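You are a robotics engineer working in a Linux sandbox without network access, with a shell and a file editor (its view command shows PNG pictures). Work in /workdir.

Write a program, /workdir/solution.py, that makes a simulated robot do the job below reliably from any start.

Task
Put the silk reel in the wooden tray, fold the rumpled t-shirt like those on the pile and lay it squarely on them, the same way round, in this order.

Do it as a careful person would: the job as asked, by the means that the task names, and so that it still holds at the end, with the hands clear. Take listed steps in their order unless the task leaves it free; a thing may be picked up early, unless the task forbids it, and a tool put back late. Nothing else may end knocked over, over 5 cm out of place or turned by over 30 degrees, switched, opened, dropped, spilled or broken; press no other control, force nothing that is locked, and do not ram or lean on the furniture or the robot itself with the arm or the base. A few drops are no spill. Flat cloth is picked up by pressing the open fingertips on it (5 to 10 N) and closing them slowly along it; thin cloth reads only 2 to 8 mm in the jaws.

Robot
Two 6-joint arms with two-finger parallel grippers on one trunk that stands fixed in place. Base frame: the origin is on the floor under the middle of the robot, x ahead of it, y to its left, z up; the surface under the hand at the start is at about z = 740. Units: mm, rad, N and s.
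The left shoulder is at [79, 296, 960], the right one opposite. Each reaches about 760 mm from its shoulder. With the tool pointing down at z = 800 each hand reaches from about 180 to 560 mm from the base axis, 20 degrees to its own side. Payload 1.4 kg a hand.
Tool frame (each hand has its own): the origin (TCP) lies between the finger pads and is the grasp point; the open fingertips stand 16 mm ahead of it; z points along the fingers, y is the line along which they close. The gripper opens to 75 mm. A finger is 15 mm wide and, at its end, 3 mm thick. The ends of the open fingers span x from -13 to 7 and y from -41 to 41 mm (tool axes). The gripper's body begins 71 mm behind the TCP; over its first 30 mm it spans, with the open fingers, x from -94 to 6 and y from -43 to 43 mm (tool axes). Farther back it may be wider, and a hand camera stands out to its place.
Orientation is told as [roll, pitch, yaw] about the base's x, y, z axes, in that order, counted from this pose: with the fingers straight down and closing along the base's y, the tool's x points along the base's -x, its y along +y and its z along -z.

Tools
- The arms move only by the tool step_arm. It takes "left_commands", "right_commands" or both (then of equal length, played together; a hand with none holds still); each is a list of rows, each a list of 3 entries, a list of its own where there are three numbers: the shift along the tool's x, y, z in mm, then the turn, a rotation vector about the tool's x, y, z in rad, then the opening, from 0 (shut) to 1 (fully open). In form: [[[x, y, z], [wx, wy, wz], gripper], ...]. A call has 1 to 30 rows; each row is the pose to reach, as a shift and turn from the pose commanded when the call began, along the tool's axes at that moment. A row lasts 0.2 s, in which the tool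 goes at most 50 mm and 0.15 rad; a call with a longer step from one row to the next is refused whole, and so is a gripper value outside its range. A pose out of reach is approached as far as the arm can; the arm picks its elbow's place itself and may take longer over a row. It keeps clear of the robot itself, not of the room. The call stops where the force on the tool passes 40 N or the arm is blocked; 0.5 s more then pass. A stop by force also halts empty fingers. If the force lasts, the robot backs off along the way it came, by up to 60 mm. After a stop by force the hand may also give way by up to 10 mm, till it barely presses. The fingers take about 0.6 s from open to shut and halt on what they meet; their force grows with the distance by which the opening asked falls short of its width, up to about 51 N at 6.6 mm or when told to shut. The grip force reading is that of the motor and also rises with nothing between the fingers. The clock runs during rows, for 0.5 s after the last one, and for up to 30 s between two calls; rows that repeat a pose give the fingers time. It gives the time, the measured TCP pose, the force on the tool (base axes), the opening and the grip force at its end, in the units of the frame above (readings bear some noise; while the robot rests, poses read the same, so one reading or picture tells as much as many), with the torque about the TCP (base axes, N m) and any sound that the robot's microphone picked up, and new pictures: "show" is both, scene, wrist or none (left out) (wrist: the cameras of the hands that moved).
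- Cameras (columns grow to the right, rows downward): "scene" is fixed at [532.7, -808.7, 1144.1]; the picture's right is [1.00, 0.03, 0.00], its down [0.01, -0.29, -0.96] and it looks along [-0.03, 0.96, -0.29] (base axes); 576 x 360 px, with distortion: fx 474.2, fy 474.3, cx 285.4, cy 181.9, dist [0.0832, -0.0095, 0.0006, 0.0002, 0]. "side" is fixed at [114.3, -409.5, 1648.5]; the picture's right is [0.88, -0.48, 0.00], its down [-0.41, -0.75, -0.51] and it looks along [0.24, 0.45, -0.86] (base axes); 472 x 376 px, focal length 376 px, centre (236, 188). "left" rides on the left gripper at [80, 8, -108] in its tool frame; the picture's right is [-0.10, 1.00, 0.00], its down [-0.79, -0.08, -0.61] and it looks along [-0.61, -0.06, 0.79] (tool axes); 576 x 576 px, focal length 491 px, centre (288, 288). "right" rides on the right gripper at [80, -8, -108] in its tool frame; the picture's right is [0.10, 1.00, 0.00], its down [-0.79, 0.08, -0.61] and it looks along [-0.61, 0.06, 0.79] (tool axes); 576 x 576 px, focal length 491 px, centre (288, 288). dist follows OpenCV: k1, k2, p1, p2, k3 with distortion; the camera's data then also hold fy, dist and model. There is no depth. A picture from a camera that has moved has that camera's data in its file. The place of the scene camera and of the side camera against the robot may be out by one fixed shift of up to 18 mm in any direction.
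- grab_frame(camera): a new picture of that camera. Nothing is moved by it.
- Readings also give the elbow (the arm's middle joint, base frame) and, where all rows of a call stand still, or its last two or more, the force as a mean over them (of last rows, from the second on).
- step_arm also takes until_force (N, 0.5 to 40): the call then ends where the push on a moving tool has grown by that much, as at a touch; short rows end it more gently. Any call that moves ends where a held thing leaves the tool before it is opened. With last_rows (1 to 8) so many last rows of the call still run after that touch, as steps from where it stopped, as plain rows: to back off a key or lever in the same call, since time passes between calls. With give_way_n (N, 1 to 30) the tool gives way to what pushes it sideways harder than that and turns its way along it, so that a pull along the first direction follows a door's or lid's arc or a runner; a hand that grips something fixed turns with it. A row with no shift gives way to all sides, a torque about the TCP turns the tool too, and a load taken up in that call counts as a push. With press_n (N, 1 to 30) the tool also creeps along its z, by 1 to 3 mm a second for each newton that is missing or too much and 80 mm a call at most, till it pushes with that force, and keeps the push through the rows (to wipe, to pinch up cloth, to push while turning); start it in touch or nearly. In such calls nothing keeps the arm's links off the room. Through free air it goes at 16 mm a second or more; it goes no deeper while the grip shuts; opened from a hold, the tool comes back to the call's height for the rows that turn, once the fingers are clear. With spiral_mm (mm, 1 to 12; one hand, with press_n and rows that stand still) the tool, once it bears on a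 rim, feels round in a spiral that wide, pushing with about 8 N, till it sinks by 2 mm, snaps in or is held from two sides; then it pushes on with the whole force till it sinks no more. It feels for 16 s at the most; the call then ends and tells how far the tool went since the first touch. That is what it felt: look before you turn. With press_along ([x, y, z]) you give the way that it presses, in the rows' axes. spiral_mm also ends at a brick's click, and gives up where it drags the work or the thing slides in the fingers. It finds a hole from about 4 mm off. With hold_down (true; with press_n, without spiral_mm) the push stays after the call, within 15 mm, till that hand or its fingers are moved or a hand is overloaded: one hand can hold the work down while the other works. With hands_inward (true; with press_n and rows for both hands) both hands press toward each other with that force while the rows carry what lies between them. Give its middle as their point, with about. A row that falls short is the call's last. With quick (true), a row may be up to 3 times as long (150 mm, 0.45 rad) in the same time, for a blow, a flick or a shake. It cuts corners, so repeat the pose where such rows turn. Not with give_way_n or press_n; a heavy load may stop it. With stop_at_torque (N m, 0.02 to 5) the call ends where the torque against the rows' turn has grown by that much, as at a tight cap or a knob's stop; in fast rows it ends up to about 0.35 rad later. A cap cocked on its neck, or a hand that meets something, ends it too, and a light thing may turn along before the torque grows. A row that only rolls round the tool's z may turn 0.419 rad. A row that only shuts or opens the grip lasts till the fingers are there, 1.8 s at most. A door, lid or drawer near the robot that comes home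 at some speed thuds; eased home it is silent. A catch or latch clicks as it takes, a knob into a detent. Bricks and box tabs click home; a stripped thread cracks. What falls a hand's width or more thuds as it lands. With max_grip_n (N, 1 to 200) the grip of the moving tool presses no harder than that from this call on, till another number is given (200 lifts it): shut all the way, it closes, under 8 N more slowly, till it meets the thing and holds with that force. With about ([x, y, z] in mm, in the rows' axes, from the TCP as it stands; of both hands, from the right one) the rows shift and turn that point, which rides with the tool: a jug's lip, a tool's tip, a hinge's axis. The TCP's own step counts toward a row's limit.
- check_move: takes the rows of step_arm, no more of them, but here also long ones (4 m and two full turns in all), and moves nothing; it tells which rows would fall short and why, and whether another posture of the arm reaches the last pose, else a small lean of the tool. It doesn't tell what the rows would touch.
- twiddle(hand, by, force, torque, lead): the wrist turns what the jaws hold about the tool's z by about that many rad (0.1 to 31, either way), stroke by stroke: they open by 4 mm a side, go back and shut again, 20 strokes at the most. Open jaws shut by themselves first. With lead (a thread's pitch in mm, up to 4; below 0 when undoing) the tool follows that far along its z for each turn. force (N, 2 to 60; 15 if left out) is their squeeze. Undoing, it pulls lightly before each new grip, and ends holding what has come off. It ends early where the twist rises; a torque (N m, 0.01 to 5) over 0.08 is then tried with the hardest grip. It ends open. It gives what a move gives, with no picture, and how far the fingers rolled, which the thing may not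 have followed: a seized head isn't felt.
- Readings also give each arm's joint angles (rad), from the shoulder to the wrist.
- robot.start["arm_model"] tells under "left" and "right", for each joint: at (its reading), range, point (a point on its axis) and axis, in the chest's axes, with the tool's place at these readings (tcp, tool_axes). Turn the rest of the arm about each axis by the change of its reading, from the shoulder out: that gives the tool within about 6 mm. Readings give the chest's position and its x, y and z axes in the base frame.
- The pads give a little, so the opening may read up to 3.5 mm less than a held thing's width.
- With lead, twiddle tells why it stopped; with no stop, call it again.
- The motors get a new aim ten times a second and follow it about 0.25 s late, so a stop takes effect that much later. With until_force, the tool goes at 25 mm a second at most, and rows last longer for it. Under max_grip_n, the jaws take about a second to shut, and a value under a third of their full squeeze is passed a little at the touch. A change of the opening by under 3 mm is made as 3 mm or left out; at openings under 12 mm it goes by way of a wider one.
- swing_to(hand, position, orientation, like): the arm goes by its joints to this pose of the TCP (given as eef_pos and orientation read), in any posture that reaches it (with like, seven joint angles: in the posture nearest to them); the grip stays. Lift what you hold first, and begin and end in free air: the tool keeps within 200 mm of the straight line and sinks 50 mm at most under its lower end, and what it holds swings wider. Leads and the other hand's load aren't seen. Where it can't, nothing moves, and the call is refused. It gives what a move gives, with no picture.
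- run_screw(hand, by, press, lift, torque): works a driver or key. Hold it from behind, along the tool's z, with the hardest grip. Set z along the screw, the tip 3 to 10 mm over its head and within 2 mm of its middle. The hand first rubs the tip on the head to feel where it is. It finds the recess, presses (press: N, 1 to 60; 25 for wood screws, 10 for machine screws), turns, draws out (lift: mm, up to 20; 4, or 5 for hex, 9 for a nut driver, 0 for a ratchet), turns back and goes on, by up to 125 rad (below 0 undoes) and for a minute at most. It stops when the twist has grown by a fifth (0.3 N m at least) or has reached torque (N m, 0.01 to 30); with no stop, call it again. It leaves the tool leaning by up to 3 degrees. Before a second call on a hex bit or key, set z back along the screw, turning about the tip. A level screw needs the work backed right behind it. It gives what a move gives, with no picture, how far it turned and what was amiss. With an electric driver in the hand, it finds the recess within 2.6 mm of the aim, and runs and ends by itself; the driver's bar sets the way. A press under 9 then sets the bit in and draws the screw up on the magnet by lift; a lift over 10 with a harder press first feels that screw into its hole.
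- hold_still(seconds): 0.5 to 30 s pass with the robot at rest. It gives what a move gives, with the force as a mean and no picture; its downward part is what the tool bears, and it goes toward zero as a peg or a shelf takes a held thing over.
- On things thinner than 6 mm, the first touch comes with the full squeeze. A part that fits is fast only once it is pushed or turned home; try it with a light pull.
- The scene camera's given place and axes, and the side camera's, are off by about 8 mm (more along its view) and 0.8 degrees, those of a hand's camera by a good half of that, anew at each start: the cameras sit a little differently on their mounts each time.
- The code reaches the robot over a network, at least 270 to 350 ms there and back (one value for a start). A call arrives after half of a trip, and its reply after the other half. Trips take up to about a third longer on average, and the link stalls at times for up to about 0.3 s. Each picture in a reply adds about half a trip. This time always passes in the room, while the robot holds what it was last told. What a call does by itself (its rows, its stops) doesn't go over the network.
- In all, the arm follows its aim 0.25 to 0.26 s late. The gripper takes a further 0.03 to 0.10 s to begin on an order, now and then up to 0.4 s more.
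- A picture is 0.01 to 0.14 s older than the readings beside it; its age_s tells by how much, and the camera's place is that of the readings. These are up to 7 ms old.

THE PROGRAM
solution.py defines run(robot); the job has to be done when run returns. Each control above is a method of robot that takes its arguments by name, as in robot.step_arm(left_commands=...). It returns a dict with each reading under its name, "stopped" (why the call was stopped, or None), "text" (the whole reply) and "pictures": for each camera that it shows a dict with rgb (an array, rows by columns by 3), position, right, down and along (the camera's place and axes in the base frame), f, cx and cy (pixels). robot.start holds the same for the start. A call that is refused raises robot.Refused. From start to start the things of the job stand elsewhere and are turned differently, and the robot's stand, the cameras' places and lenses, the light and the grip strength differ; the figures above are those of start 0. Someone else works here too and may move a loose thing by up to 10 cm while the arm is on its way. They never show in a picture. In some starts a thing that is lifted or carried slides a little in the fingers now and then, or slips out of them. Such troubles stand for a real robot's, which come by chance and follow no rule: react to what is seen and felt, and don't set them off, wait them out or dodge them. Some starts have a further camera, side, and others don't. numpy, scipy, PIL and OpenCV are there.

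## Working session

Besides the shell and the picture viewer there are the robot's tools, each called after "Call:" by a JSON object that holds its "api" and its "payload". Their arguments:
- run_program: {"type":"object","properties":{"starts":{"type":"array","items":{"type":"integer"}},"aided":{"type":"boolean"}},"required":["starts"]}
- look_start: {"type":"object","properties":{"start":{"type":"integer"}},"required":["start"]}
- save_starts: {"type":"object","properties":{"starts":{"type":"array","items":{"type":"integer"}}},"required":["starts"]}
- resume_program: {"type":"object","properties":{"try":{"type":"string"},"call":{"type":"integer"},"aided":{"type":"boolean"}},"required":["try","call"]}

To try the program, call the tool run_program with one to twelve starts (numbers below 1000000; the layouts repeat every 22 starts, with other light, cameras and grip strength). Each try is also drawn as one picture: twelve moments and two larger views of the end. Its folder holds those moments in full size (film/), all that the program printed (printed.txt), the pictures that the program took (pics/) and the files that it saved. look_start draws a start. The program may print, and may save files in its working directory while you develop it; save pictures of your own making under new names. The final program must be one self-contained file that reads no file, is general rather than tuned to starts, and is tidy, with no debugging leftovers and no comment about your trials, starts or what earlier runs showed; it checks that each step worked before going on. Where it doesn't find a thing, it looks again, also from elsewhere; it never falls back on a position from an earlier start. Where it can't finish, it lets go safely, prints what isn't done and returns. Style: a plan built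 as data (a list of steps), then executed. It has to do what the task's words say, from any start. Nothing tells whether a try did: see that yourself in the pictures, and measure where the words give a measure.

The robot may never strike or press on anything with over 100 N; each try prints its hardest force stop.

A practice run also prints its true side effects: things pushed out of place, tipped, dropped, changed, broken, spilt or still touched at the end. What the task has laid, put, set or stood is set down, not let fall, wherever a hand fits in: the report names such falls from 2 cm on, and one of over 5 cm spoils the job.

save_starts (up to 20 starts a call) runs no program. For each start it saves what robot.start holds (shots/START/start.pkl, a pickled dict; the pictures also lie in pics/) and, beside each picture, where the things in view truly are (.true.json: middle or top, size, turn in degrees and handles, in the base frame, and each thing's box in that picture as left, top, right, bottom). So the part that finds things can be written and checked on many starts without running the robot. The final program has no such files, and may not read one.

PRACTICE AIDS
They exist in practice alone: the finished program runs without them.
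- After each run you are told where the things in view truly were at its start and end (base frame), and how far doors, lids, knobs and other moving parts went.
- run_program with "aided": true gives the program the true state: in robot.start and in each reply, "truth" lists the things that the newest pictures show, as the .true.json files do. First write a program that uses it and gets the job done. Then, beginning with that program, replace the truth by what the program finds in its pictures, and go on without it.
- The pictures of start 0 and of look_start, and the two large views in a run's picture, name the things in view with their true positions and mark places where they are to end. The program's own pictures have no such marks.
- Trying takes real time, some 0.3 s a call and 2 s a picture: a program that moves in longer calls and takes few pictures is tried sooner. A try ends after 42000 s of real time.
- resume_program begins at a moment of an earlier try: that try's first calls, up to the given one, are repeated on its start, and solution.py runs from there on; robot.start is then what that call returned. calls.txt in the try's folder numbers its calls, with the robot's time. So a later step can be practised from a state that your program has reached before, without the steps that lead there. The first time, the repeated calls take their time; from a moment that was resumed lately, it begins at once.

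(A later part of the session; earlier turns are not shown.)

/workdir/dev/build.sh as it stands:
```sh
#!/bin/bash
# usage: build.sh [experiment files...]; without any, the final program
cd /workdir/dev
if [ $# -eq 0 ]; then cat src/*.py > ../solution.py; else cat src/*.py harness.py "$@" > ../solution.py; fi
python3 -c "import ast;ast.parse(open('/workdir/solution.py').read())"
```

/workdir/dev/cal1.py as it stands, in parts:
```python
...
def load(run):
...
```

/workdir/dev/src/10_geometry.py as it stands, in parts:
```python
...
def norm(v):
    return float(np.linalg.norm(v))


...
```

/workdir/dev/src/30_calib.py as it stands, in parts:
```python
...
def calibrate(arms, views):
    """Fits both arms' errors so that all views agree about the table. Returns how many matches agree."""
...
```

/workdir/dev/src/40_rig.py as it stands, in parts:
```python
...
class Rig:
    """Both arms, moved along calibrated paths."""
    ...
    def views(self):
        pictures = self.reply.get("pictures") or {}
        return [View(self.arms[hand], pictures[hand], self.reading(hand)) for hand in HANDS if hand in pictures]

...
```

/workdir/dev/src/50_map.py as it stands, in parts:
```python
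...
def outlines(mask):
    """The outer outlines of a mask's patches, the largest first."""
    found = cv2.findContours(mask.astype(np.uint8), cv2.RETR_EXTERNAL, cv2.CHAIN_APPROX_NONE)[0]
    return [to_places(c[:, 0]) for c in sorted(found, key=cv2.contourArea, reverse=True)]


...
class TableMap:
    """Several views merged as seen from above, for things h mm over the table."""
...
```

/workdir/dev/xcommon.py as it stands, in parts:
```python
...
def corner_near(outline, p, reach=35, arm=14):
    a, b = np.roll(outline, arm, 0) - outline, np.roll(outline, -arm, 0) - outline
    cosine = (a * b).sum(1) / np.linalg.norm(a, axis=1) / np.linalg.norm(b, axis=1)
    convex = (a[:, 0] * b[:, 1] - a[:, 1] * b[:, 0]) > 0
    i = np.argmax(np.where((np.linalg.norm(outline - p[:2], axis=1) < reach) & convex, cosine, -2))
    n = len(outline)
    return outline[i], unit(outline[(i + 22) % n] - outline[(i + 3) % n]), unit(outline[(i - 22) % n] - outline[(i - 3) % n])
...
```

```bash
cd /workdir/dev; cat src/30_calib.py src/40_rig.py src/50_map.py
```

```text
# ---------------------------------------------------------------- self-calibration
# An arm's errors: six joint offsets, the give of three joints under the arm's weight,
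# and the shift and turn of the camera on its mount.

ERROR_SPREAD = np.array([.008, .008, .008, .04, .04, .04, .001, .001, .003, 4, 4, 6, .005, .005, .005])
USUAL_ERRORS = np.array([0, 0, 0, 0, 0, 0, .0005, .0005, .008, 0, 0, 0, 0, 0, 0])
FINGER_POINTS = np.array([[4.2, -39.4, 16.0], [4.2, 39.4, 16.0]]) - TIP


def weight_torques(hand, q):
    """The torque of the arm's own weight about each joint, in N m."""
    tool, points, axes = forward(hand, q)
    masses = ((1.2, (points[1] + points[2]) / 2), (1.0, (points[2] + points[3]) / 2),
              (1.4, points[4] + 60 * tool.R[:, 2]))
    torques = np.zeros(6)
    for joint, first in ((1, 0), (2, 1), (3, 2), (4, 2)):
        for mass, centre in masses[first:]:
            lever = centre - points[joint]
            torques[joint] += 9.81e-3 * mass * (lever[0] * axes[joint][1] - lever[1] * axes[joint][0])
    return torques


def bent(q, torques, errors):
    return q + errors[:6] + torques * [0, errors[6], errors[7], errors[8], errors[8], 0]


def remounted(mount, errors):
    return Pose(mount.p + errors[9:12], rotmat(errors[12:15]) @ mount.R)


def find_fingers(views):
    """The open fingers are the colourless part of all pictures: their points, and the mask beside them."""
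    colour = np.mean([np.ptp(cv2.GaussianBlur(v.rgb, (0, 0), 0.8), axis=2) for v in views], axis=0)
    expected = (FINGER_POINTS - views[0].mount.p) @ views[0].mount.R @ views[0].K.T
    clear = np.zeros(colour.shape, np.uint8)
    cv2.fillPoly(clear, [np.array(CLEAR_OF_GRIPPER)], 1)
    found = []
    for (u, v), outward in zip((expected[:, :2] / expected[:, 2:]).astype(int), (-1, 1)):
        window = colour[v - 50:v + 70, u - 75:u + 75]
        level = 0.6 * np.percentile(window[80:], 8) + 0.4 * np.percentile(window[:20], 30)
        dark = cv2.morphologyEx((window < level).astype(np.uint8), cv2.MORPH_OPEN, np.ones((3, 3)))
        labels = cv2.connectedComponents(dark)[1]
        rows, columns = np.nonzero(labels == np.bincount(labels[-1], dark[-1], 1).argmax())
        if not 5 < rows.min() < 95:
            return None, clear
        found.append((u - 75 + columns[rows <= rows.min() + 2].mean(), v - 50.5 + rows.min()))
    if abs(found[1][0] - found[0][0] - 265) > 45:
        return None, clear
    clear[:400] = 1
    for (u, v), outward in zip(found, (-1, 1)):
        outline = [(-10, -8), (8, -8), (55, 52), (260, 250), (-30, 250), (-30, 130), (-22, 30)]
        cv2.fillPoly(clear, [np.array([(u + outward * a, v + b) for a, b in outline], np.int32)], 0)
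    return np.array(found), clear


def table_texture(view):
    """The fine grain of the bare table, seen from above at 1 mm a pixel: (grain, mask, origin)."""
    usable = classify(view.rgb).table & (view.arm.clear > 0) & (view.depths() < 560)
    usable = cv2.erode(usable.astype(np.uint8), np.ones((9, 9)))
    if usable.sum() < 3000:
        return None
    places = view.to_plane(np.argwhere(usable)[::50, ::-1])
    origin = np.floor(places.min(axis=0)) - 30
    size = tuple(int(s) for s in places.max(axis=0) + 30 - origin)
    mask = (view.warp(usable.astype(np.float32), origin, size, 1.0) > 0.99).astype(np.float32)
    shade = view.warp(np.log(view.rgb.mean(axis=2, dtype=np.float32) + 8), origin, size, 1.0) * mask
    fine, coarse = (cv2.GaussianBlur(shade, (0, 0), s) / (cv2.GaussianBlur(mask, (0, 0), s) + 1e-6) for s in (1.2, 4))
    return np.clip(fine - coarse, -0.04, 0.04) * mask, mask.astype(np.uint8), origin


def find_patch(patch, texture, place, radius):
    """Where a patch lies in a table texture, within the radius of a place, or None."""
    grain, mask, origin = texture
    half = patch.shape[0] // 2
    x, y = (place - origin).astype(int)
    if not (0 <= x < mask.shape[1] and 0 <= y < mask.shape[0] and mask[y, x]):
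        return None
    x0, y0 = max(x - half - radius, 0), max(y - half - radius, 0)
    score = cv2.matchTemplate(grain[y0:y + half + radius + 1, x0:x + half + radius + 1], patch, cv2.TM_CCORR_NORMED)
    _, best, _, (u, v) = cv2.minMaxLoc(score)
    if best < 0.55 or u in (0, score.shape[1] - 1) or v in (0, score.shape[0] - 1):
        return None
    fine = [0.5 * (a - c) / min(a - 2 * b + c, -1e-6) for a, b, c in (score[v, u - 1:u + 2], score[v - 1:v + 2, u])]
    score[max(v - 5, 0):v + 6, max(u - 5, 0):u + 6] = 0
    return origin + [x0 + half + u, y0 + half + v] + fine if score.max() < 0.85 * best else None


def match_table(views, radius, half=24):
    """Pairs of rays from two views that meet on one mark of the table: rows of (view, ray, view, ray)."""
    textures = [(i, t) for i, t in enumerate(map(table_texture, views)) if t is not None]
    pairs = []
    for i, (grain, mask, origin) in textures:
        inside = cv2.erode(mask, np.ones((2 * half - 7, 2 * half - 7)))
        marks = cv2.goodFeaturesToTrack(grain, 30, 0.05, 25, mask=inside, blockSize=25)
        for x, y in [] if marks is None else marks[:, 0].astype(int):
            patch, place = grain[y - half:y + half + 1, x - half:x + half + 1], origin + [x, y]
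            for j, texture in textures:
                again = find_patch(patch, texture, place, radius) if j != i else None
                if again is not None:
                    pairs.append([i, *views[i].rays(views[i].project(at_height(place, 0)))[0],
                                  j, *views[j].rays(views[j].project(at_height(again, 0)))[0]])
    return np.array(pairs).reshape(-1, 8)


def calibrate(arms, views):
    """Fits both arms' errors so that all views agree about the table. Returns how many matches agree."""
    own = {hand: [v for v in views if v.arm is arms[hand]] for hand in HANDS}
    fingers = {}
    for hand in HANDS:
        fingers[hand], arms[hand].clear = find_fingers(own[hand])

    def errors_of(x):
        return dict(zip(HANDS, USUAL_ERRORS + x.reshape(2, -1) * ERROR_SPREAD))

    def gaps(x, pairs):
        errors = errors_of(x)
        cameras = [v.camera_with(errors[v.arm.hand]) for v in views]
        p, R = np.array([c.p for c in cameras]), np.array([c.R for c in cameras])
        hits = []
        for half in (pairs[:, :4], pairs[:, 4:]):
            index = half[:, 0].astype(int)
            d = np.einsum("nij,nj->ni", R[index], half[:, 1:])
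            hits.append(p[index, :2] + d[:, :2] * (TABLE_Z - p[index, 2:]) / d[:, 2:])
        return hits[0] - hits[1]

    def priors(x):
        terms = [x]
        for hand, errors in errors_of(x).items():
            for view in own[hand][:2]:
                true_tip = forward(hand, bent(view.q, view.torques, errors))[0].p
                terms.append((true_tip - forward(hand, view.q)[0].p) / 6)
            if fingers[hand] is not None:
                mount = remounted(own[hand][0].mount, errors)
                seen = (FINGER_POINTS - mount.p) @ mount.R @ own[hand][0].K.T
                terms.append((seen[:, :2] / seen[:, 2:] - fingers[hand]).ravel() / 1.5)
        return np.concatenate(terms)

    x = ((np.array([arms[hand].errors for hand in HANDS]) - USUAL_ERRORS) / ERROR_SPREAD).ravel()
    for radius, scales in ((60, (30, 10, 5, 3)), (20, (3, 3))):
        pairs = match_table(views, radius)
        for scale in scales:
            weights = 1 / np.hypot(1, np.linalg.norm(gaps(x, pairs), axis=1, keepdims=True) / scale)
            weights /= 2 * np.sqrt(1 + len(pairs) / 80)
            x = least_squares(lambda y: np.r_[(gaps(y, pairs) * weights).ravel(), priors(y)], x, max_nfev=3).x
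        for hand, errors in errors_of(x).items():
            arms[hand].errors = errors
        for view in views:
            view.camera = view.camera_with(view.arm.errors)
    return int(np.sum(np.linalg.norm(gaps(x, pairs), axis=1) < 4))


# ---------------------------------------------------------------- moving the arms

ROW_TIME = 0.2


class Arm:
    """What is known of one arm. Poses are true fingertip poses unless they are called readings."""

    def __init__(self, hand):
        self.hand = hand
        self.errors = USUAL_ERRORS.copy()
        self.clear = None
        self.commanded = None
        self.opening = OPEN

    def true_pose(self, reading):
        q = inverse(self.hand, reading)
        return forward(self.hand, bent(q, weight_torques(self.hand, q), self.errors))[0]

    def reading_for(self, pose):
        wanted = q = inverse(self.hand, pose)
        for _ in range(2):
            q = q + wanted - bent(q, weight_torques(self.hand, q), self.errors)
        return forward(self.hand, q)[0]


class Rig:
    """Both arms, moved along calibrated paths."""

    def __init__(self, robot):
        self.robot, self.reply = robot, robot.start
        self.arms = {hand: Arm(hand) for hand in HANDS}
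        for hand, arm in self.arms.items():
            arm.commanded = self.reading(hand)
            arm.opening = min(self.width(hand), OPEN) if self.width(hand) > 20 else 0.0

    def reading(self, hand):
        R = Rotation.from_euler("xyz", self.reply[hand + "_orientation"]).as_matrix() @ DOWN
        return Pose(np.array(self.reply[hand + "_eef_pos"]) + R @ TIP, R)

    def pose(self, hand):
        """Where the hand is."""
        return self.arms[hand].true_pose(self.reading(hand))

    def aim(self, hand):
        """Where the hand was told to be."""
        return self.arms[hand].true_pose(self.arms[hand].commanded)

    def width(self, hand):
        return self.reply[hand + "_gripper_width"]

    def views(self):
        pictures = self.reply.get("pictures") or {}
        return [View(self.arms[hand], pictures[hand], self.reading(hand)) for hand in HANDS if hand in pictures]

    def play(self, tracks, openings=None, **options):
        """Runs one call: a row for each pose of the tracks. Returns why it stopped, if it did."""
        for hand, track in tracks.items():
            arm = self.arms[hand]
            start, rows = arm.commanded, []
            for pose, opening in zip(track, (openings or {}).get(hand, [arm.opening] * len(track))):
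                arm.commanded = start if pose is None else arm.reading_for(pose)
                shift = start.R.T @ (arm.commanded.p - arm.commanded.R @ TIP - start.p + start.R @ TIP)
                rows.append([shift.tolist(), rotvec(start.R.T @ arm.commanded.R).tolist(), float(opening / OPEN)])
                arm.opening = opening
            options[hand + "_commands"] = rows
        self.reply = self.robot.step_arm(**options)
        if self.reply["stopped"]:
            for hand in tracks:
                self.arms[hand].commanded = self.reading(hand)
        return self.reply["stopped"]

    def follow(self, tracks, show="none", **options):
        """Runs tracks of any length, in calls of equal size."""
        count = len(next(iter(tracks.values())))
        parts = np.array_split(np.arange(count), -(-count // 30))
        for part in parts:
            stopped = self.play({hand: [track[i] for i in part] for hand, track in tracks.items()},
                                show=show if part is parts[-1] else "none", **options)
            if stopped:
                return stopped
        return None

    def tracks(self, stages, speed, by_joints=False):
        """Rows through the stages (each a pose for every hand), along lines or by the joints."""
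        tracks = {hand: [self.aim(hand)] for hand in stages[0]}
        for stage in stages:
            starts = {hand: tracks[hand][-1] for hand in stage}

            def between(hand, s):
                if not by_joints:
                    return blend(starts[hand], stage[hand], s)
                return forward(hand, (1 - s) * inverse(hand, starts[hand]) + s * inverse(hand, stage[hand]))[0]

            count = 1
            for hand in stage:
                probes = [between(hand, s) for s in np.linspace(0, 1, 5)]
                for a, b in zip(probes, probes[1:]):
                    rows = max(norm(b.p - a.p) / min(speed * ROW_TIME, 44), norm(rotvec(a.R.T @ b.R)) / 0.135)
                    count = max(count, int(np.ceil(4 * rows)))
            for hand in stage:
                tracks[hand] += [between(hand, (i + 1) / count) for i in range(count)]
        return {hand: track[1:] for hand, track in tracks.items()}

    def move(self, *stages, speed=200, by_joints=False, rest=0, opening=None, **options):
        tracks = self.tracks(stages, speed, by_joints)
        for hand, track in tracks.items():
            track += track[-1:] * rest
            if opening is not None:
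                self.arms[hand].opening = opening
        return self.follow(tracks, **options)

    def set_jaws(self, hands, openings, **options):
        """Steps the jaws through the openings while the hands stand still."""
        return self.play({hand: [None] * len(openings) for hand in hands},
                         {hand: list(openings) for hand in hands}, **options)

    def look(self, goals):
        """Takes the open hands to the poses, through free air, and returns what their cameras show."""
        self.move(goals, by_joints=True, rest=1, opening=OPEN, show="wrist")
        return self.views()


# ---------------------------------------------------------------- maps of the table

MAP_ORIGIN, MAP_SIZE, MAP_STEP = np.array([100.0, -760.0]), (400, 760), 2.0


def to_cells(xy):
    return (np.asarray(xy, float)[..., :2] - MAP_ORIGIN) / MAP_STEP


def to_places(cells):
    return np.asarray(cells, float) * MAP_STEP + MAP_ORIGIN


def disc(radius):
    size = 2 * int(round(radius / MAP_STEP)) + 1
    return cv2.getStructuringElement(cv2.MORPH_ELLIPSE, (size, size))


def painted(outline):
    mask = np.zeros(MAP_SIZE[::-1], np.uint8)
    cv2.fillPoly(mask, [np.round(to_cells(outline)).astype(np.int32)], 1)
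    return mask


def outlines(mask):
    """The outer outlines of a mask's patches, the largest first."""
    found = cv2.findContours(mask.astype(np.uint8), cv2.RETR_EXTERNAL, cv2.CHAIN_APPROX_NONE)[0]
    return [to_places(c[:, 0]) for c in sorted(found, key=cv2.contourArea, reverse=True)]


def area(outline):
    return cv2.contourArea(np.asarray(outline, np.float32))


class TableMap:
    """Several views merged as seen from above, for things h mm over the table."""

    def __init__(self, views, h=2.0):
        votes = np.zeros(MAP_SIZE[::-1] + (4,), np.float32)
        self.rgb = np.zeros(MAP_SIZE[::-1] + (3,), np.uint8)
        best = np.zeros(MAP_SIZE[::-1], np.float32)
        for view in views:
            depths = view.depths(h)
            weight = view.arm.clear * (depths < 900) * (300 / depths) ** 3
            weight[[0, -1]] = weight[:, [0, -1]] = 0
            layers = np.dstack(classify(view.rgb)) * weight[..., None]
            seen = view.warp(layers.astype(np.float32), MAP_ORIGIN, MAP_SIZE, MAP_STEP, h)
            votes += seen
            total = seen.sum(axis=2)
            self.rgb[total > best] = view.warp(view.rgb, MAP_ORIGIN, MAP_SIZE, MAP_STEP, h)[total > best]
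            best = np.maximum(best, total)
        self.seen = best > 0
        winner = votes.argmax(axis=2)
        self.table, self.cloth, self.wood, self.red = (self.seen & (winner == k) for k in range(4))
```

```bash
cd /workdir/dev; cat harness.py xcommon.py exp4.py fake.py mont.py
```

```text
# ---- development harness
import os, re, time, pickle, sys
np.set_printoptions(precision=1, suppress=True, linewidth=200)
RUN = os.path.basename(os.getcwd())
_m = re.search(r'start(\d+)', RUN)
START = int(_m.group(1)) if _m else 0
_log = open('log.txt', 'a')
def log(*a):
    print(*a, file=_log, flush=True)
class Tap:
    def __init__(s, robot):
        s.r = robot; s.start = robot.start; s.Refused = robot.Refused; s.n = 0; s.truth = robot.start.get('truth'); s.f = open('rec.pkl', 'wb')
        s.keep('start', {}, robot.start)
    def keep(s, name, k, r):
        c = dict(r); c.pop('text', None)
        c['pictures'] = {n: {**p, 'rgb': cv2.imencode('.png', p['rgb'], [cv2.IMWRITE_PNG_COMPRESSION, 1])[1]} for n, p in (r.get('pictures') or {}).items()}
        pickle.dump((name, k, c), s.f); s.f.flush()
    def __getattr__(s, name):
        def call(**k):
            t = time.time(); r = getattr(s.r, name)(**k); s.n += 1
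            s.keep(name, k, r)
            if r.get('truth'): s.truth = r['truth']
            extra = [l for l in r['text'].split('\n') if not l.startswith(('t:', 'left', 'right', 'chest', 'taken'))]
            hs = ' '.join('%s %s w%.1f F%s' % (h[0], np.array(r[h + '_eef_pos']), r[h + '_gripper_width'], np.array(r[h + '_force'])) for h in HANDS if h + '_commands' in k)
            log(s.n, name, 'real %.0f' % (time.time() - t), 't', r.get('t'), hs, r.get('stopped') or '', extra or '')
            return r
        return call
    def thing(s, name):
        return [t for t in s.truth or [] if t['name'].startswith(name) and 'centre' in t]
    def snap(s, label, cams=('side',)):
        for c in cams:
            if c not in s.start['pictures']: c = 'scene'
            im = s.grab_frame(camera=c)['pictures'][c]['rgb'][..., ::-1]
            cv2.imwrite('s_%03d_%s_%s.jpg' % (s.n, label, c), im)
        for t in s.thing('rumpled'): log('   TRUTH', label, {k: v for k, v in t.items() if k not in ('name', 'box')})
def save_map(tap, m, label, lines=(), points=()):
    im = np.ascontiguousarray(m.rgb[..., ::-1])
    for l in lines: cv2.polylines(im, [np.round(to_cells(l)).astype(np.int32)], True, (255, 0, 255), 1)
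    for p in points: cv2.drawMarker(im, tuple(int(v) for v in np.round(to_cells(p))), (255, 0, 0), 0, 8, 1)
    cv2.imwrite('m_%03d_%s.png' % (tap.n, label), im.transpose(1, 0, 2)[::-1, ::-1])


SURVEY = [((230, -8, 195, -15, 0), (230, -15, 195, -15, 0)), ((300, 0, 255, 0, 0), (300, -10, 255, 0, 0)),
          ((400, 10, 150, 0, 40),) * 2, ((400, 10, 150, 0, -40),) * 2, ((480, 20, 180, 15, 0),) * 2,
          ((320, 33, 255, 0, 0),) * 2, ((230, 35, 195, -15, 0),) * 2]
def survey(rig):
    views = rig.views()
    for l, r in SURVEY:
        views += rig.look({'left': polar_pose('left', *l), 'right': polar_pose('right', *r)})
    log('matches', calibrate(rig.arms, views))
    return views
def overview(rig, poses=((230, 35, 195, -15, 0), (320, 33, 255, 0, 0), (320, 10, 255, 0, 0))):
    views = []
    for l in poses:
        views += rig.look({h: polar_pose(h, *l) for h in HANDS})
    return views
def leaning(hand, p, yaw, least=0.0):
    az = azimuth(hand, p)
    for tilt in np.arange(least, 1.7, 0.02):
        pose = Pose(np.array(p, float), rz(az) @ ry(-tilt) @ rz(wrap(yaw - az)) @ DOWN)
        if reachable(hand, pose, 0.75): return pose
    log('UNREACHABLE', hand, p, yaw)
    return Pose(np.array(p, float), rz(az) @ ry(-0.9) @ rz(wrap(yaw - az)) @ DOWN)
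def pinch_pose(hand, xy, closing, h=0.0, prefer=None):
    best = None
    az = azimuth(hand, xy)
    for flip in (np.pi / 2, -np.pi / 2):
        for dev in np.radians([0, 10, -10, 20, -20, 30, -30, 45, -45, 60, -60]):
            for tilt in np.radians([0, 5, 10, 15, 20, 25, 30, 35, 40, -10, -20]):
                yaw = closing + flip + dev
                pose = Pose(at_height(xy, h), attitude(yaw, tilt))
                cost = 2 * abs(dev) + abs(tilt) + 0.1 * abs(wrap(yaw - (az if prefer is None else prefer)))
                if (best is None or cost < best[0]) and reachable(hand, pose, 0.75) and reachable(hand, raised(pose, 50)):
                    best = (cost, pose, yaw, tilt)
    log('pinch pose', hand, np.array(xy), np.degrees([wrap(best[2]), best[3]]))
    return best[1], wrap(best[2])
def corner_near(outline, p, reach=35, arm=14):
    a, b = np.roll(outline, arm, 0) - outline, np.roll(outline, -arm, 0) - outline
    cosine = (a * b).sum(1) / np.linalg.norm(a, axis=1) / np.linalg.norm(b, axis=1)
    convex = (a[:, 0] * b[:, 1] - a[:, 1] * b[:, 0]) > 0
    i = np.argmax(np.where((np.linalg.norm(outline - p[:2], axis=1) < reach) & convex, cosine, -2))
    n = len(outline)
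    return outline[i], unit(outline[(i + 22) % n] - outline[(i + 3) % n]), unit(outline[(i - 22) % n] - outline[(i - 3) % n])
def pinch(rig, poses, opening=45, style='a', force=7, top=0.0):
    rig.move({h: raised(p, 70 + top) for h, p in poses.items()}, by_joints=True, opening=opening)
    rig.move({h: raised(p, 6 + top) for h, p in poses.items()}, speed=120)
    if style == 'a':
        rig.set_jaws(poses, [opening] * 5 + [opening * 2 / 3, max(opening / 3, 13), 0, 0], press_n=force)
    elif style == 'b':
        rig.set_jaws(poses, [opening] * 5 + [0, 0], press_n=force)
    elif style == 'c':
        steps = list(np.arange(opening - 4, 12, -4)) + [0] * 4
        n = 3 + len(steps)
        rig.play({h: [raised(p, -min(18, 8 * i) - 0.1 * i) for i in range(n)] for h, p in poses.items()}, {h: [opening] * 3 + steps for h in poses})
    log('  pressed at', {h: rig.pose(h).p - p.p for h, p in poses.items()}, [rig.width(h) for h in poses])
    rig.move({h: raised(p, 60 + top) for h, p in poses.items()}, speed=120, rest=1)
    for h in poses:
        arm = rig.arms[h]; z = arm.commanded.R[:, 2]
        gap = rig.reading(h).p - arm.commanded.p
        log('  gap', h, gap, np.degrees(rotvec(rig.reading(h).R @ arm.commanded.R.T)), rig.width(h))
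        if style != 'c': arm.commanded = shifted(arm.commanded, z * (gap @ z - 2))
def release(rig, hands, opening=30, up=70):
    rig.set_jaws(hands, [opening])
    rig.move({h: leaning(h, rig.aim(h).p + [0, 0, up], heading(-rig.aim(h).R[:, 0] + rig.aim(h).R[:, 2])) for h in hands}, speed=150)
VARIANTS = {15: ('B', 'along', 'a'), 37: ('B', 'across', 'a'), 59: ('C', 'along', 'c'), 81: ('C', 'across', 'c'),
            103: ('D', 'along', 'a'), 125: ('E', 'along', 'b'), 16: ('A', 'along', 'b'), 38: ('A', 'across', 'a'),
            60: ('S', 'along', 'a'), 82: ('D', 'along', 'c'), 3: ('B', 'across', 'b'), 25: ('S', 'across', 'c')}
def run(robot):
    tap = Tap(robot); rig = Rig(tap); op, how, style = VARIANTS[START]; log(op, how, style)
    T = tap.thing('rumpled')[0]; c = np.array(T['own_corners']); neck = np.array(T['neck'])[:2]
    pile = tap.thing('folded'); yc = {15: -30, 16: -60, 3: -10}[START % 22]
    views = survey(rig); m = TableMap(views)
    out = min(outlines(m.cloth)[:2], key=lambda o: norm(o.mean(0) - T['centre'][:2]))
    poses, yaws = {}, {}
    if op in 'DE':
        for h, k in (('left', 3), ('right', 2)):
            tipc = corner_near(out, c[k])[0]
            along = unit(neck + [15, 0] - tipc); inward = np.array([along[1], -along[0]]) * -SIDE[h]
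            guess = tipc + along * 135
            edge = out[np.argmin(np.linalg.norm(out - guess, axis=1))]
            poses[h], yaws[h] = pinch_pose(h, edge + inward * 22, heading(along))
        span = 215
    else:
        for h, k in (('left', 0), ('right', 1)):
            p, e1, e2 = corner_near(out, c[k])
            hem, seam = (e1, e2) if h == 'right' else (e2, e1)
            if hem[0] > seam[0]: hem, seam = seam, hem
            log(h, p, hem * 10, seam * 10)
            if how == 'along': poses[h], yaws[h] = pinch_pose(h, p + hem * 28 + seam * 20, heading(hem))
            else: poses[h], yaws[h] = pinch_pose(h, p + hem * 20 + seam * 13, heading(seam), prefer=-SIDE[h] * 1.5)
        span = 235 if how == 'along' else 255
    save_map(tap, m, 'start', [out], [p.p for p in poses.values()])
    pinch(rig, poses, 42, style)
    yaw = {h: 0.0 if how == 'along' else np.sign(yaws[h]) * np.pi / 2 for h in HANDS}
    def bar(x, y, hh, turn=0.0, s=span):
        return {h: leaning(h, at_height(np.array([x, y]) + SIDE[h] * s / 2 * direction(turn + np.pi / 2), hh), yaw[h] + turn) for h in HANDS}
    mid = (poses['left'].p + poses['right'].p) / 2
    if op in 'BC':
        rig.move(bar(mid[0] + 20, mid[1], 150), bar(380, yc, 330), bar(430, yc, 460), rest=2); tap.snap('hang', ('side', 'scene'))
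        if op == 'B':
            rig.move(bar(300, yc, 460), bar(195, yc, 460), rest=4)
            rig.move(bar(200, yc, 420), bar(270, yc, 370), bar(400, yc, 230), bar(520, yc, 100), bar(590, yc, 30), bar(600, yc, 8), speed=150)
        else:
            rig.move(bar(640, yc, 450), rest=3)
            rig.move(bar(630, yc, 420), bar(560, yc, 370), bar(430, yc, 230), bar(300, yc, 100), bar(225, yc, 30), bar(210, yc, 8), speed=150)
    elif op in 'DE':
        rig.move(bar(mid[0] - 20, mid[1], 150), bar(420, yc, 330), bar(400, yc, 450), rest=2); tap.snap('hang', ('side', 'scene'))
        if op == 'D':
            rig.move(bar(640, yc, 430), rest=3)
            rig.move(bar(630, yc, 390), bar(560, yc, 340), bar(430, yc, 210), bar(310, yc, 90), bar(235, yc, 30), bar(220, yc, 8), speed=150)
        else:
            rig.move(bar(300, yc, 440), bar(190, yc, 440), rest=4)
            rig.move(bar(195, yc, 390), bar(260, yc, 340), bar(390, yc, 210), bar(500, yc, 90), bar(570, yc, 30), bar(580, yc, 8), speed=150)
    elif op == 'A':
        rig.move(bar(mid[0] + 10, mid[1], 120), bar(300, neck[1], 220), rest=2); tap.snap('hang', ('side', 'scene'))
        rig.move(bar(220, neck[1], 130), bar(190, neck[1], 50), bar(180, neck[1], 8), speed=120)
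    elif op == 'S':
        rig.move(bar(mid[0] + 10, mid[1], 120, -0.2), bar(320, neck[1] + 40, 220, -0.3), rest=2); tap.snap('hang', ('side', 'scene'))
        rig.move(bar(300, neck[1] + 130, 170, -0.6), bar(300, neck[1] + 190, 80, -0.8), bar(290, neck[1] + 220, 8, -0.85), speed=120)
    tap.snap('down')
    release(rig, HANDS)
    m = TableMap(overview(rig)); save_map(tap, m, 'end'); tap.snap('end')
# dry run: ideal robot, pictures replayed; only to catch coding errors
import sys,os,pickle,numpy as np,json,glob
from scipy.spatial.transform import Rotation as Rot
s=int(sys.argv[1]);d=f'/tmp/dry_start{s}';os.makedirs(d,exist_ok=True);os.chdir(d)
if os.path.exists('log.txt'): os.remove('log.txt')
st=pickle.load(open(f'/workdir/shots/{s%22}/start.pkl','rb'));st['truth']=json.load(open(f'/workdir/shots/{s%22}/pics/000_side.true.json'))['things']
D=np.diag([-1.,1,-1])
class R:
    class Refused(Exception): pass
    start=st
    def __init__(s): s.r=dict(st)
    def step_arm(s,**k):
        r=dict(s.r);r['pictures']={}
        for h in('left','right'):
            if h+'_commands' in k:
                rows=k[h+'_commands'];assert 1<=len(rows)<=30
                a=np.array([[0,0,0]]+[x[0] for x in rows]);assert np.linalg.norm(np.diff(a,axis=0),axis=1).max()<=50,('step',a)
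                w=Rot.from_rotvec([[0,0,0]]+[x[1] for x in rows]);assert (w[:-1].inv()*w[1:]).magnitude().max()<=.15,'turn'
                assert all(0<=x[2]<=1 for x in rows)
                A=Rot.from_euler('xyz',r[h+'_orientation']).as_matrix()@D
                r[h+'_eef_pos']=list(np.array(r[h+'_eef_pos'])+A@rows[-1][0]);r[h+'_orientation']=list(Rot.from_matrix(A@w[-1].as_matrix()@D).as_euler('xyz'))
                r[h+'_gripper_width']=max(3,rows[-1][2]*75)
                if k.get('show')=='wrist':
                    p=st['pictures'][h];A0=Rot.from_euler('xyz',st[h+'_orientation']).as_matrix()@D;A=Rot.from_euler('xyz',r[h+'_orientation']).as_matrix()@D;T=A@A0.T
                    q=dict(p,position=np.array(r[h+'_eef_pos'])+T@(p['position']-st[h+'_eef_pos']),right=T@p['right'],down=T@p['down'],along=T@p['along'])
                    sys.path.insert(0,'/workdir/dev');from vis import project;import cv2
                    u,v=np.meshgrid(np.arange(576)-287.5,np.arange(576)-287.5);dd=u[...,None]*q['right']+v[...,None]*q['down']+491.1*q['along']
                    P=q['position']+dd*((742-q['position'][2])/np.minimum(dd[...,2:],-1));c=st['pictures']['side'];a,b=project(c,P)
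                    q['rgb']=cv2.remap(c['rgb'],a.astype('f4'),b.astype('f4'),1);r['pictures'][h]=q
        s.r=r;return r
    def grab_frame(s,camera): return {'pictures':{camera:st['pictures'][camera]},'text':'','stopped':None}
    def hold_still(s,seconds): return dict(s.r,pictures={})
g={};exec(compile(open('/workdir/solution.py').read(),'solution.py','exec'),g);g['calibrate']=lambda *a:999;g['find_fingers']=None
_A=g['Arm'].__init__
def init(s,h):
    _A(s,h);import cv2;s.clear=np.zeros((576,576),'u1');cv2.fillPoly(s.clear,[np.array(g['CLEAR_OF_GRIPPER'])],1);s.clear[:]=1
g['Arm'].__init__=init
g['run'](R())
import cv2,numpy as np,sys
def mont(files,cols,out,labels=None,w=None):
    ims=[cv2.imread(f) if isinstance(f,str) else f for f in files]
    if w: ims=[cv2.resize(i,(w,int(i.shape[0]*w/i.shape[1])),interpolation=cv2.INTER_AREA if w<i.shape[1] else cv2.INTER_CUBIC) for i in ims]
    H=max(i.shape[0] for i in ims);W=max(i.shape[1] for i in ims)
    rows=(len(ims)+cols-1)//cols
    M=np.zeros((rows*H,cols*W,3),np.uint8)
    for k,i in enumerate(ims):
        r,c=divmod(k,cols); M[r*H:r*H+i.shape[0],c*W:c*W+i.shape[1]]=i
        if labels: cv2.putText(M,str(labels[k]),(c*W+4,r*H+18),0,0.6,(0,0,255),2)
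    cv2.imwrite(out,M)
if __name__=='__main__':
    for j,rg in enumerate([range(0,12),range(12,24)]):
        mont([f'shots/{s}/pics/000_side.png' for s in rg],4,f'dev/side{j}.png',list(rg))
        mont([f'shots/{s}/pics/000_scene.png' for s in rg],3,f'dev/scene{j}.png',list(rg))
```

View /workdir/start0/pics/000_side.png

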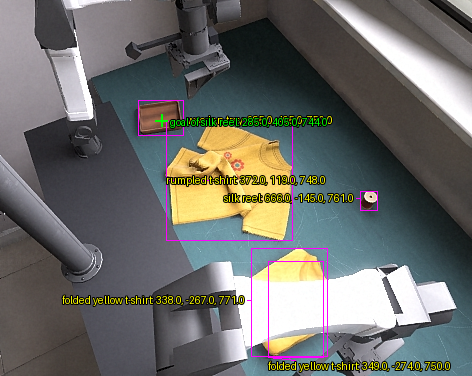

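View /workdir/dev/t_005_start3.png

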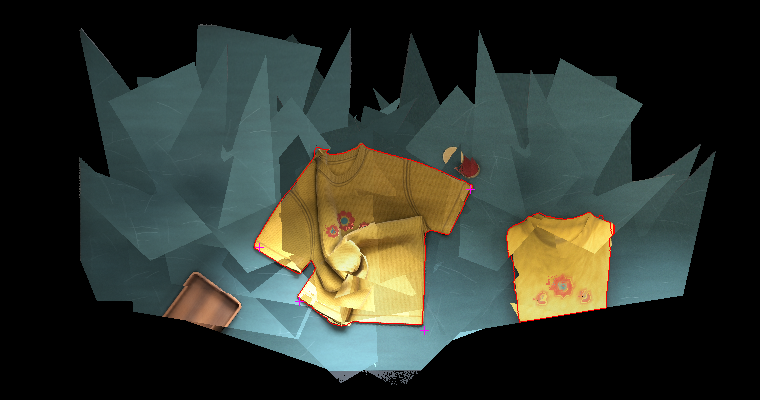

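```bash
cd /workdir/dev; cat tcal.py; cat ../shots/15/pics/000_side.true.json | python3 -c "
import json,sys
d=json.load(sys.stdin)
for t in d['things']: print(t)"
```

```text
import glob,pickle,time,sys
exec(''.join(open(f).read() for f in sorted(glob.glob('/workdir/dev/src/*.py'))))
np.set_printoptions(precision=2,suppress=True,linewidth=170)
class Fake: pass
for run in ['005_start2','005_start3','005_start9','005_start37']:
    R=pickle.load(open(f'/workdir/runs/{run}/rec.pkl','rb'))
    f=Fake();f.start=R[0][2];rig=Rig(f);V=[]
    for i in (0,1,2,4,5,10,11,12,13,14):
        rig.reply=R[i][2];V+=rig.views()
    t=time.time();n=calibrate(rig.arms,V);print(run,n,time.time()-t)
    for h in HANDS: print(rig.arms[h].errors*np.r_[[100]*6,[1000]*3,[1]*3,[100]*3],find_fingers([v for v in V if v.arm.hand==h])[0].ravel(),rig.pose(h).p-rig.reading(h).p)
    m=TableMap(V);im=np.ascontiguousarray(m.rgb[...,::-1])
    for o in outlines(m.cloth)[:2]: cv2.polylines(im,[to_cells(o).astype('i4')],True,(0,0,255))
    for t in R[0][2]['truth']:
        for p in t.get('own_corners',[]): cv2.drawMarker(im,tuple(int(round(v)) for v in to_cells(p)),(255,0,255),0,8)
    cv2.imwrite(f'/workdir/dev/t_{run}.png',im.transpose(1,0,2)[::-1,::-1])
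sys.path.insert(0,'/workdir/dev');from mont import mont
mont(glob.glob('/workdir/dev/t_005*.png')+[V[0].rgb[:400,:,::-1]*V[0].arm.clear[:400,:,None],V[1].rgb[:400,:,::-1]*V[1].arm.clear[:400,:,None]],2,'/workdir/dev/t.png')
{'name': 'silk reel', 'centre': [532.0, -309.0, 761.0], 'size': [33.0, 32.0, 42.0], 'yaw': 12.0, 'tilt': 0, 'foot_top_z': [740.0, 782.0], 'box': [315, 234, 324, 247]}
{'name': 'wooden tray', 'top': [266.0, 271.0, 744.0], 'size': [100.0, 120.0], 'yaw': -117.0}
{'name': 'rumpled t-shirt', 'centre': [411.0, 54.0, 748.0], 'corners': [[447.0, 260.0, 742.0], [216.0, -26.0, 742.0], [456.0, -189.0, 743.0], [602.0, 97.0, 749.0]], 'top_z': 794.0, 'own_corners': [[331.0, 202.0, 742.0], [216.0, -26.0, 742.0], [467.0, -183.0, 743.0], [458.0, 255.0, 741.0]], 'lies_open': 0.67, 'neck': [586.0, 55.0, 742.0], 'box': [203, 193, 287, 236]}
{'name': 'wooden tray', 'centre': [266.0, 271.0, 750.0], 'size': [110.0, 130.0, 20.0], 'yaw': -117.0, 'tilt': 0, 'foot_top_z': [740.0, 760.0], 'box': [176, 193, 204, 209]}
{'name': 'folded yellow t-shirt', 'centre': [338.0, -367.0, 771.0], 'size': [189.0, 229.0, 21.0], 'yaw': -89.0, 'tilt': 0, 'foot_top_z': [761.0, 782.0], 'box': [259, 243, 328, 287]}
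{'name': 'folded yellow t-shirt', 'centre': [349.0, -374.0, 750.0], 'size': [189.0, 229.0, 21.0], 'yaw': -91.0, 'tilt': 0, 'foot_top_z': [738.0, 762.0], 'box': [270, 269, 329, 291]}
```

```bash
cd /workdir/dev; cat > tc.py <<'E'
import glob,pickle,time,sys
exec(''.join(open(f).read() for f in sorted(glob.glob('/workdir/dev/src/*.py'))))
exec(open('xcommon.py').read())
log=print
np.set_printoptions(precision=2,suppress=True,linewidth=170)
class Fake: pass
for run in ['005_start37','005_start3']:
    R=pickle.load(open(f'/workdir/runs/{run}/rec.pkl','rb'))
    f=Fake();f.start=R[0][2];rig=Rig(f);V=[]
    for i in (0,1,2,4,5,10,11,12,13,14):
        rig.reply=R[i][2];V+=rig.views()
    n=calibrate(rig.arms,V)
    m=TableMap(V)
    T=[t for t in R[0][2]['truth'] if t['name'].startswith('rump')][0]
    out = min(outlines(m.cloth)[:2], key=lambda o: norm(o.mean(0) - T['centre'][:2]))
    for c in np.array(T['own_corners']): print(c, corner_near(out,c))
E
python3 tc.py
```

```text
[331. 202. 742.] (array([330., 206.]), array([ 0.67, -0.75]), array([-0.75, -0.67]))
[216. -26. 742.] (array([220., -20.]), array([0.3 , 0.95]), array([ 0.95, -0.3 ]))
[ 467. -183.  743.] (array([ 460., -182.]), array([-0.76,  0.64]), array([0.66, 0.75]))
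[458. 255. 741.] (array([448., 266.]), array([ 0.73, -0.69]), array([-0.69, -0.73]))
[295. 159. 742.] (array([304., 162.]), array([ 0.83, -0.56]), array([-0.62, -0.78]))
[238. -90. 742.] (array([248., -86.]), array([0.05, 1.  ]), array([ 1.  , -0.05]))
[ 519. -182.  743.] (array([ 526., -186.]), array([-0.88,  0.47]), array([0.47, 0.88]))
[405. 241. 741.] (array([402., 248.]), array([ 0.88, -0.47]), array([-0.53, -0.85]))
```

```bash
cd /workdir/dev; ./build.sh xcommon.py exp4.py; free -m
```

```text
               total        used        free      shared  buff/cache   available
Mem:            3987         352        3436          13         418        3634
Swap:              0           0           0
```

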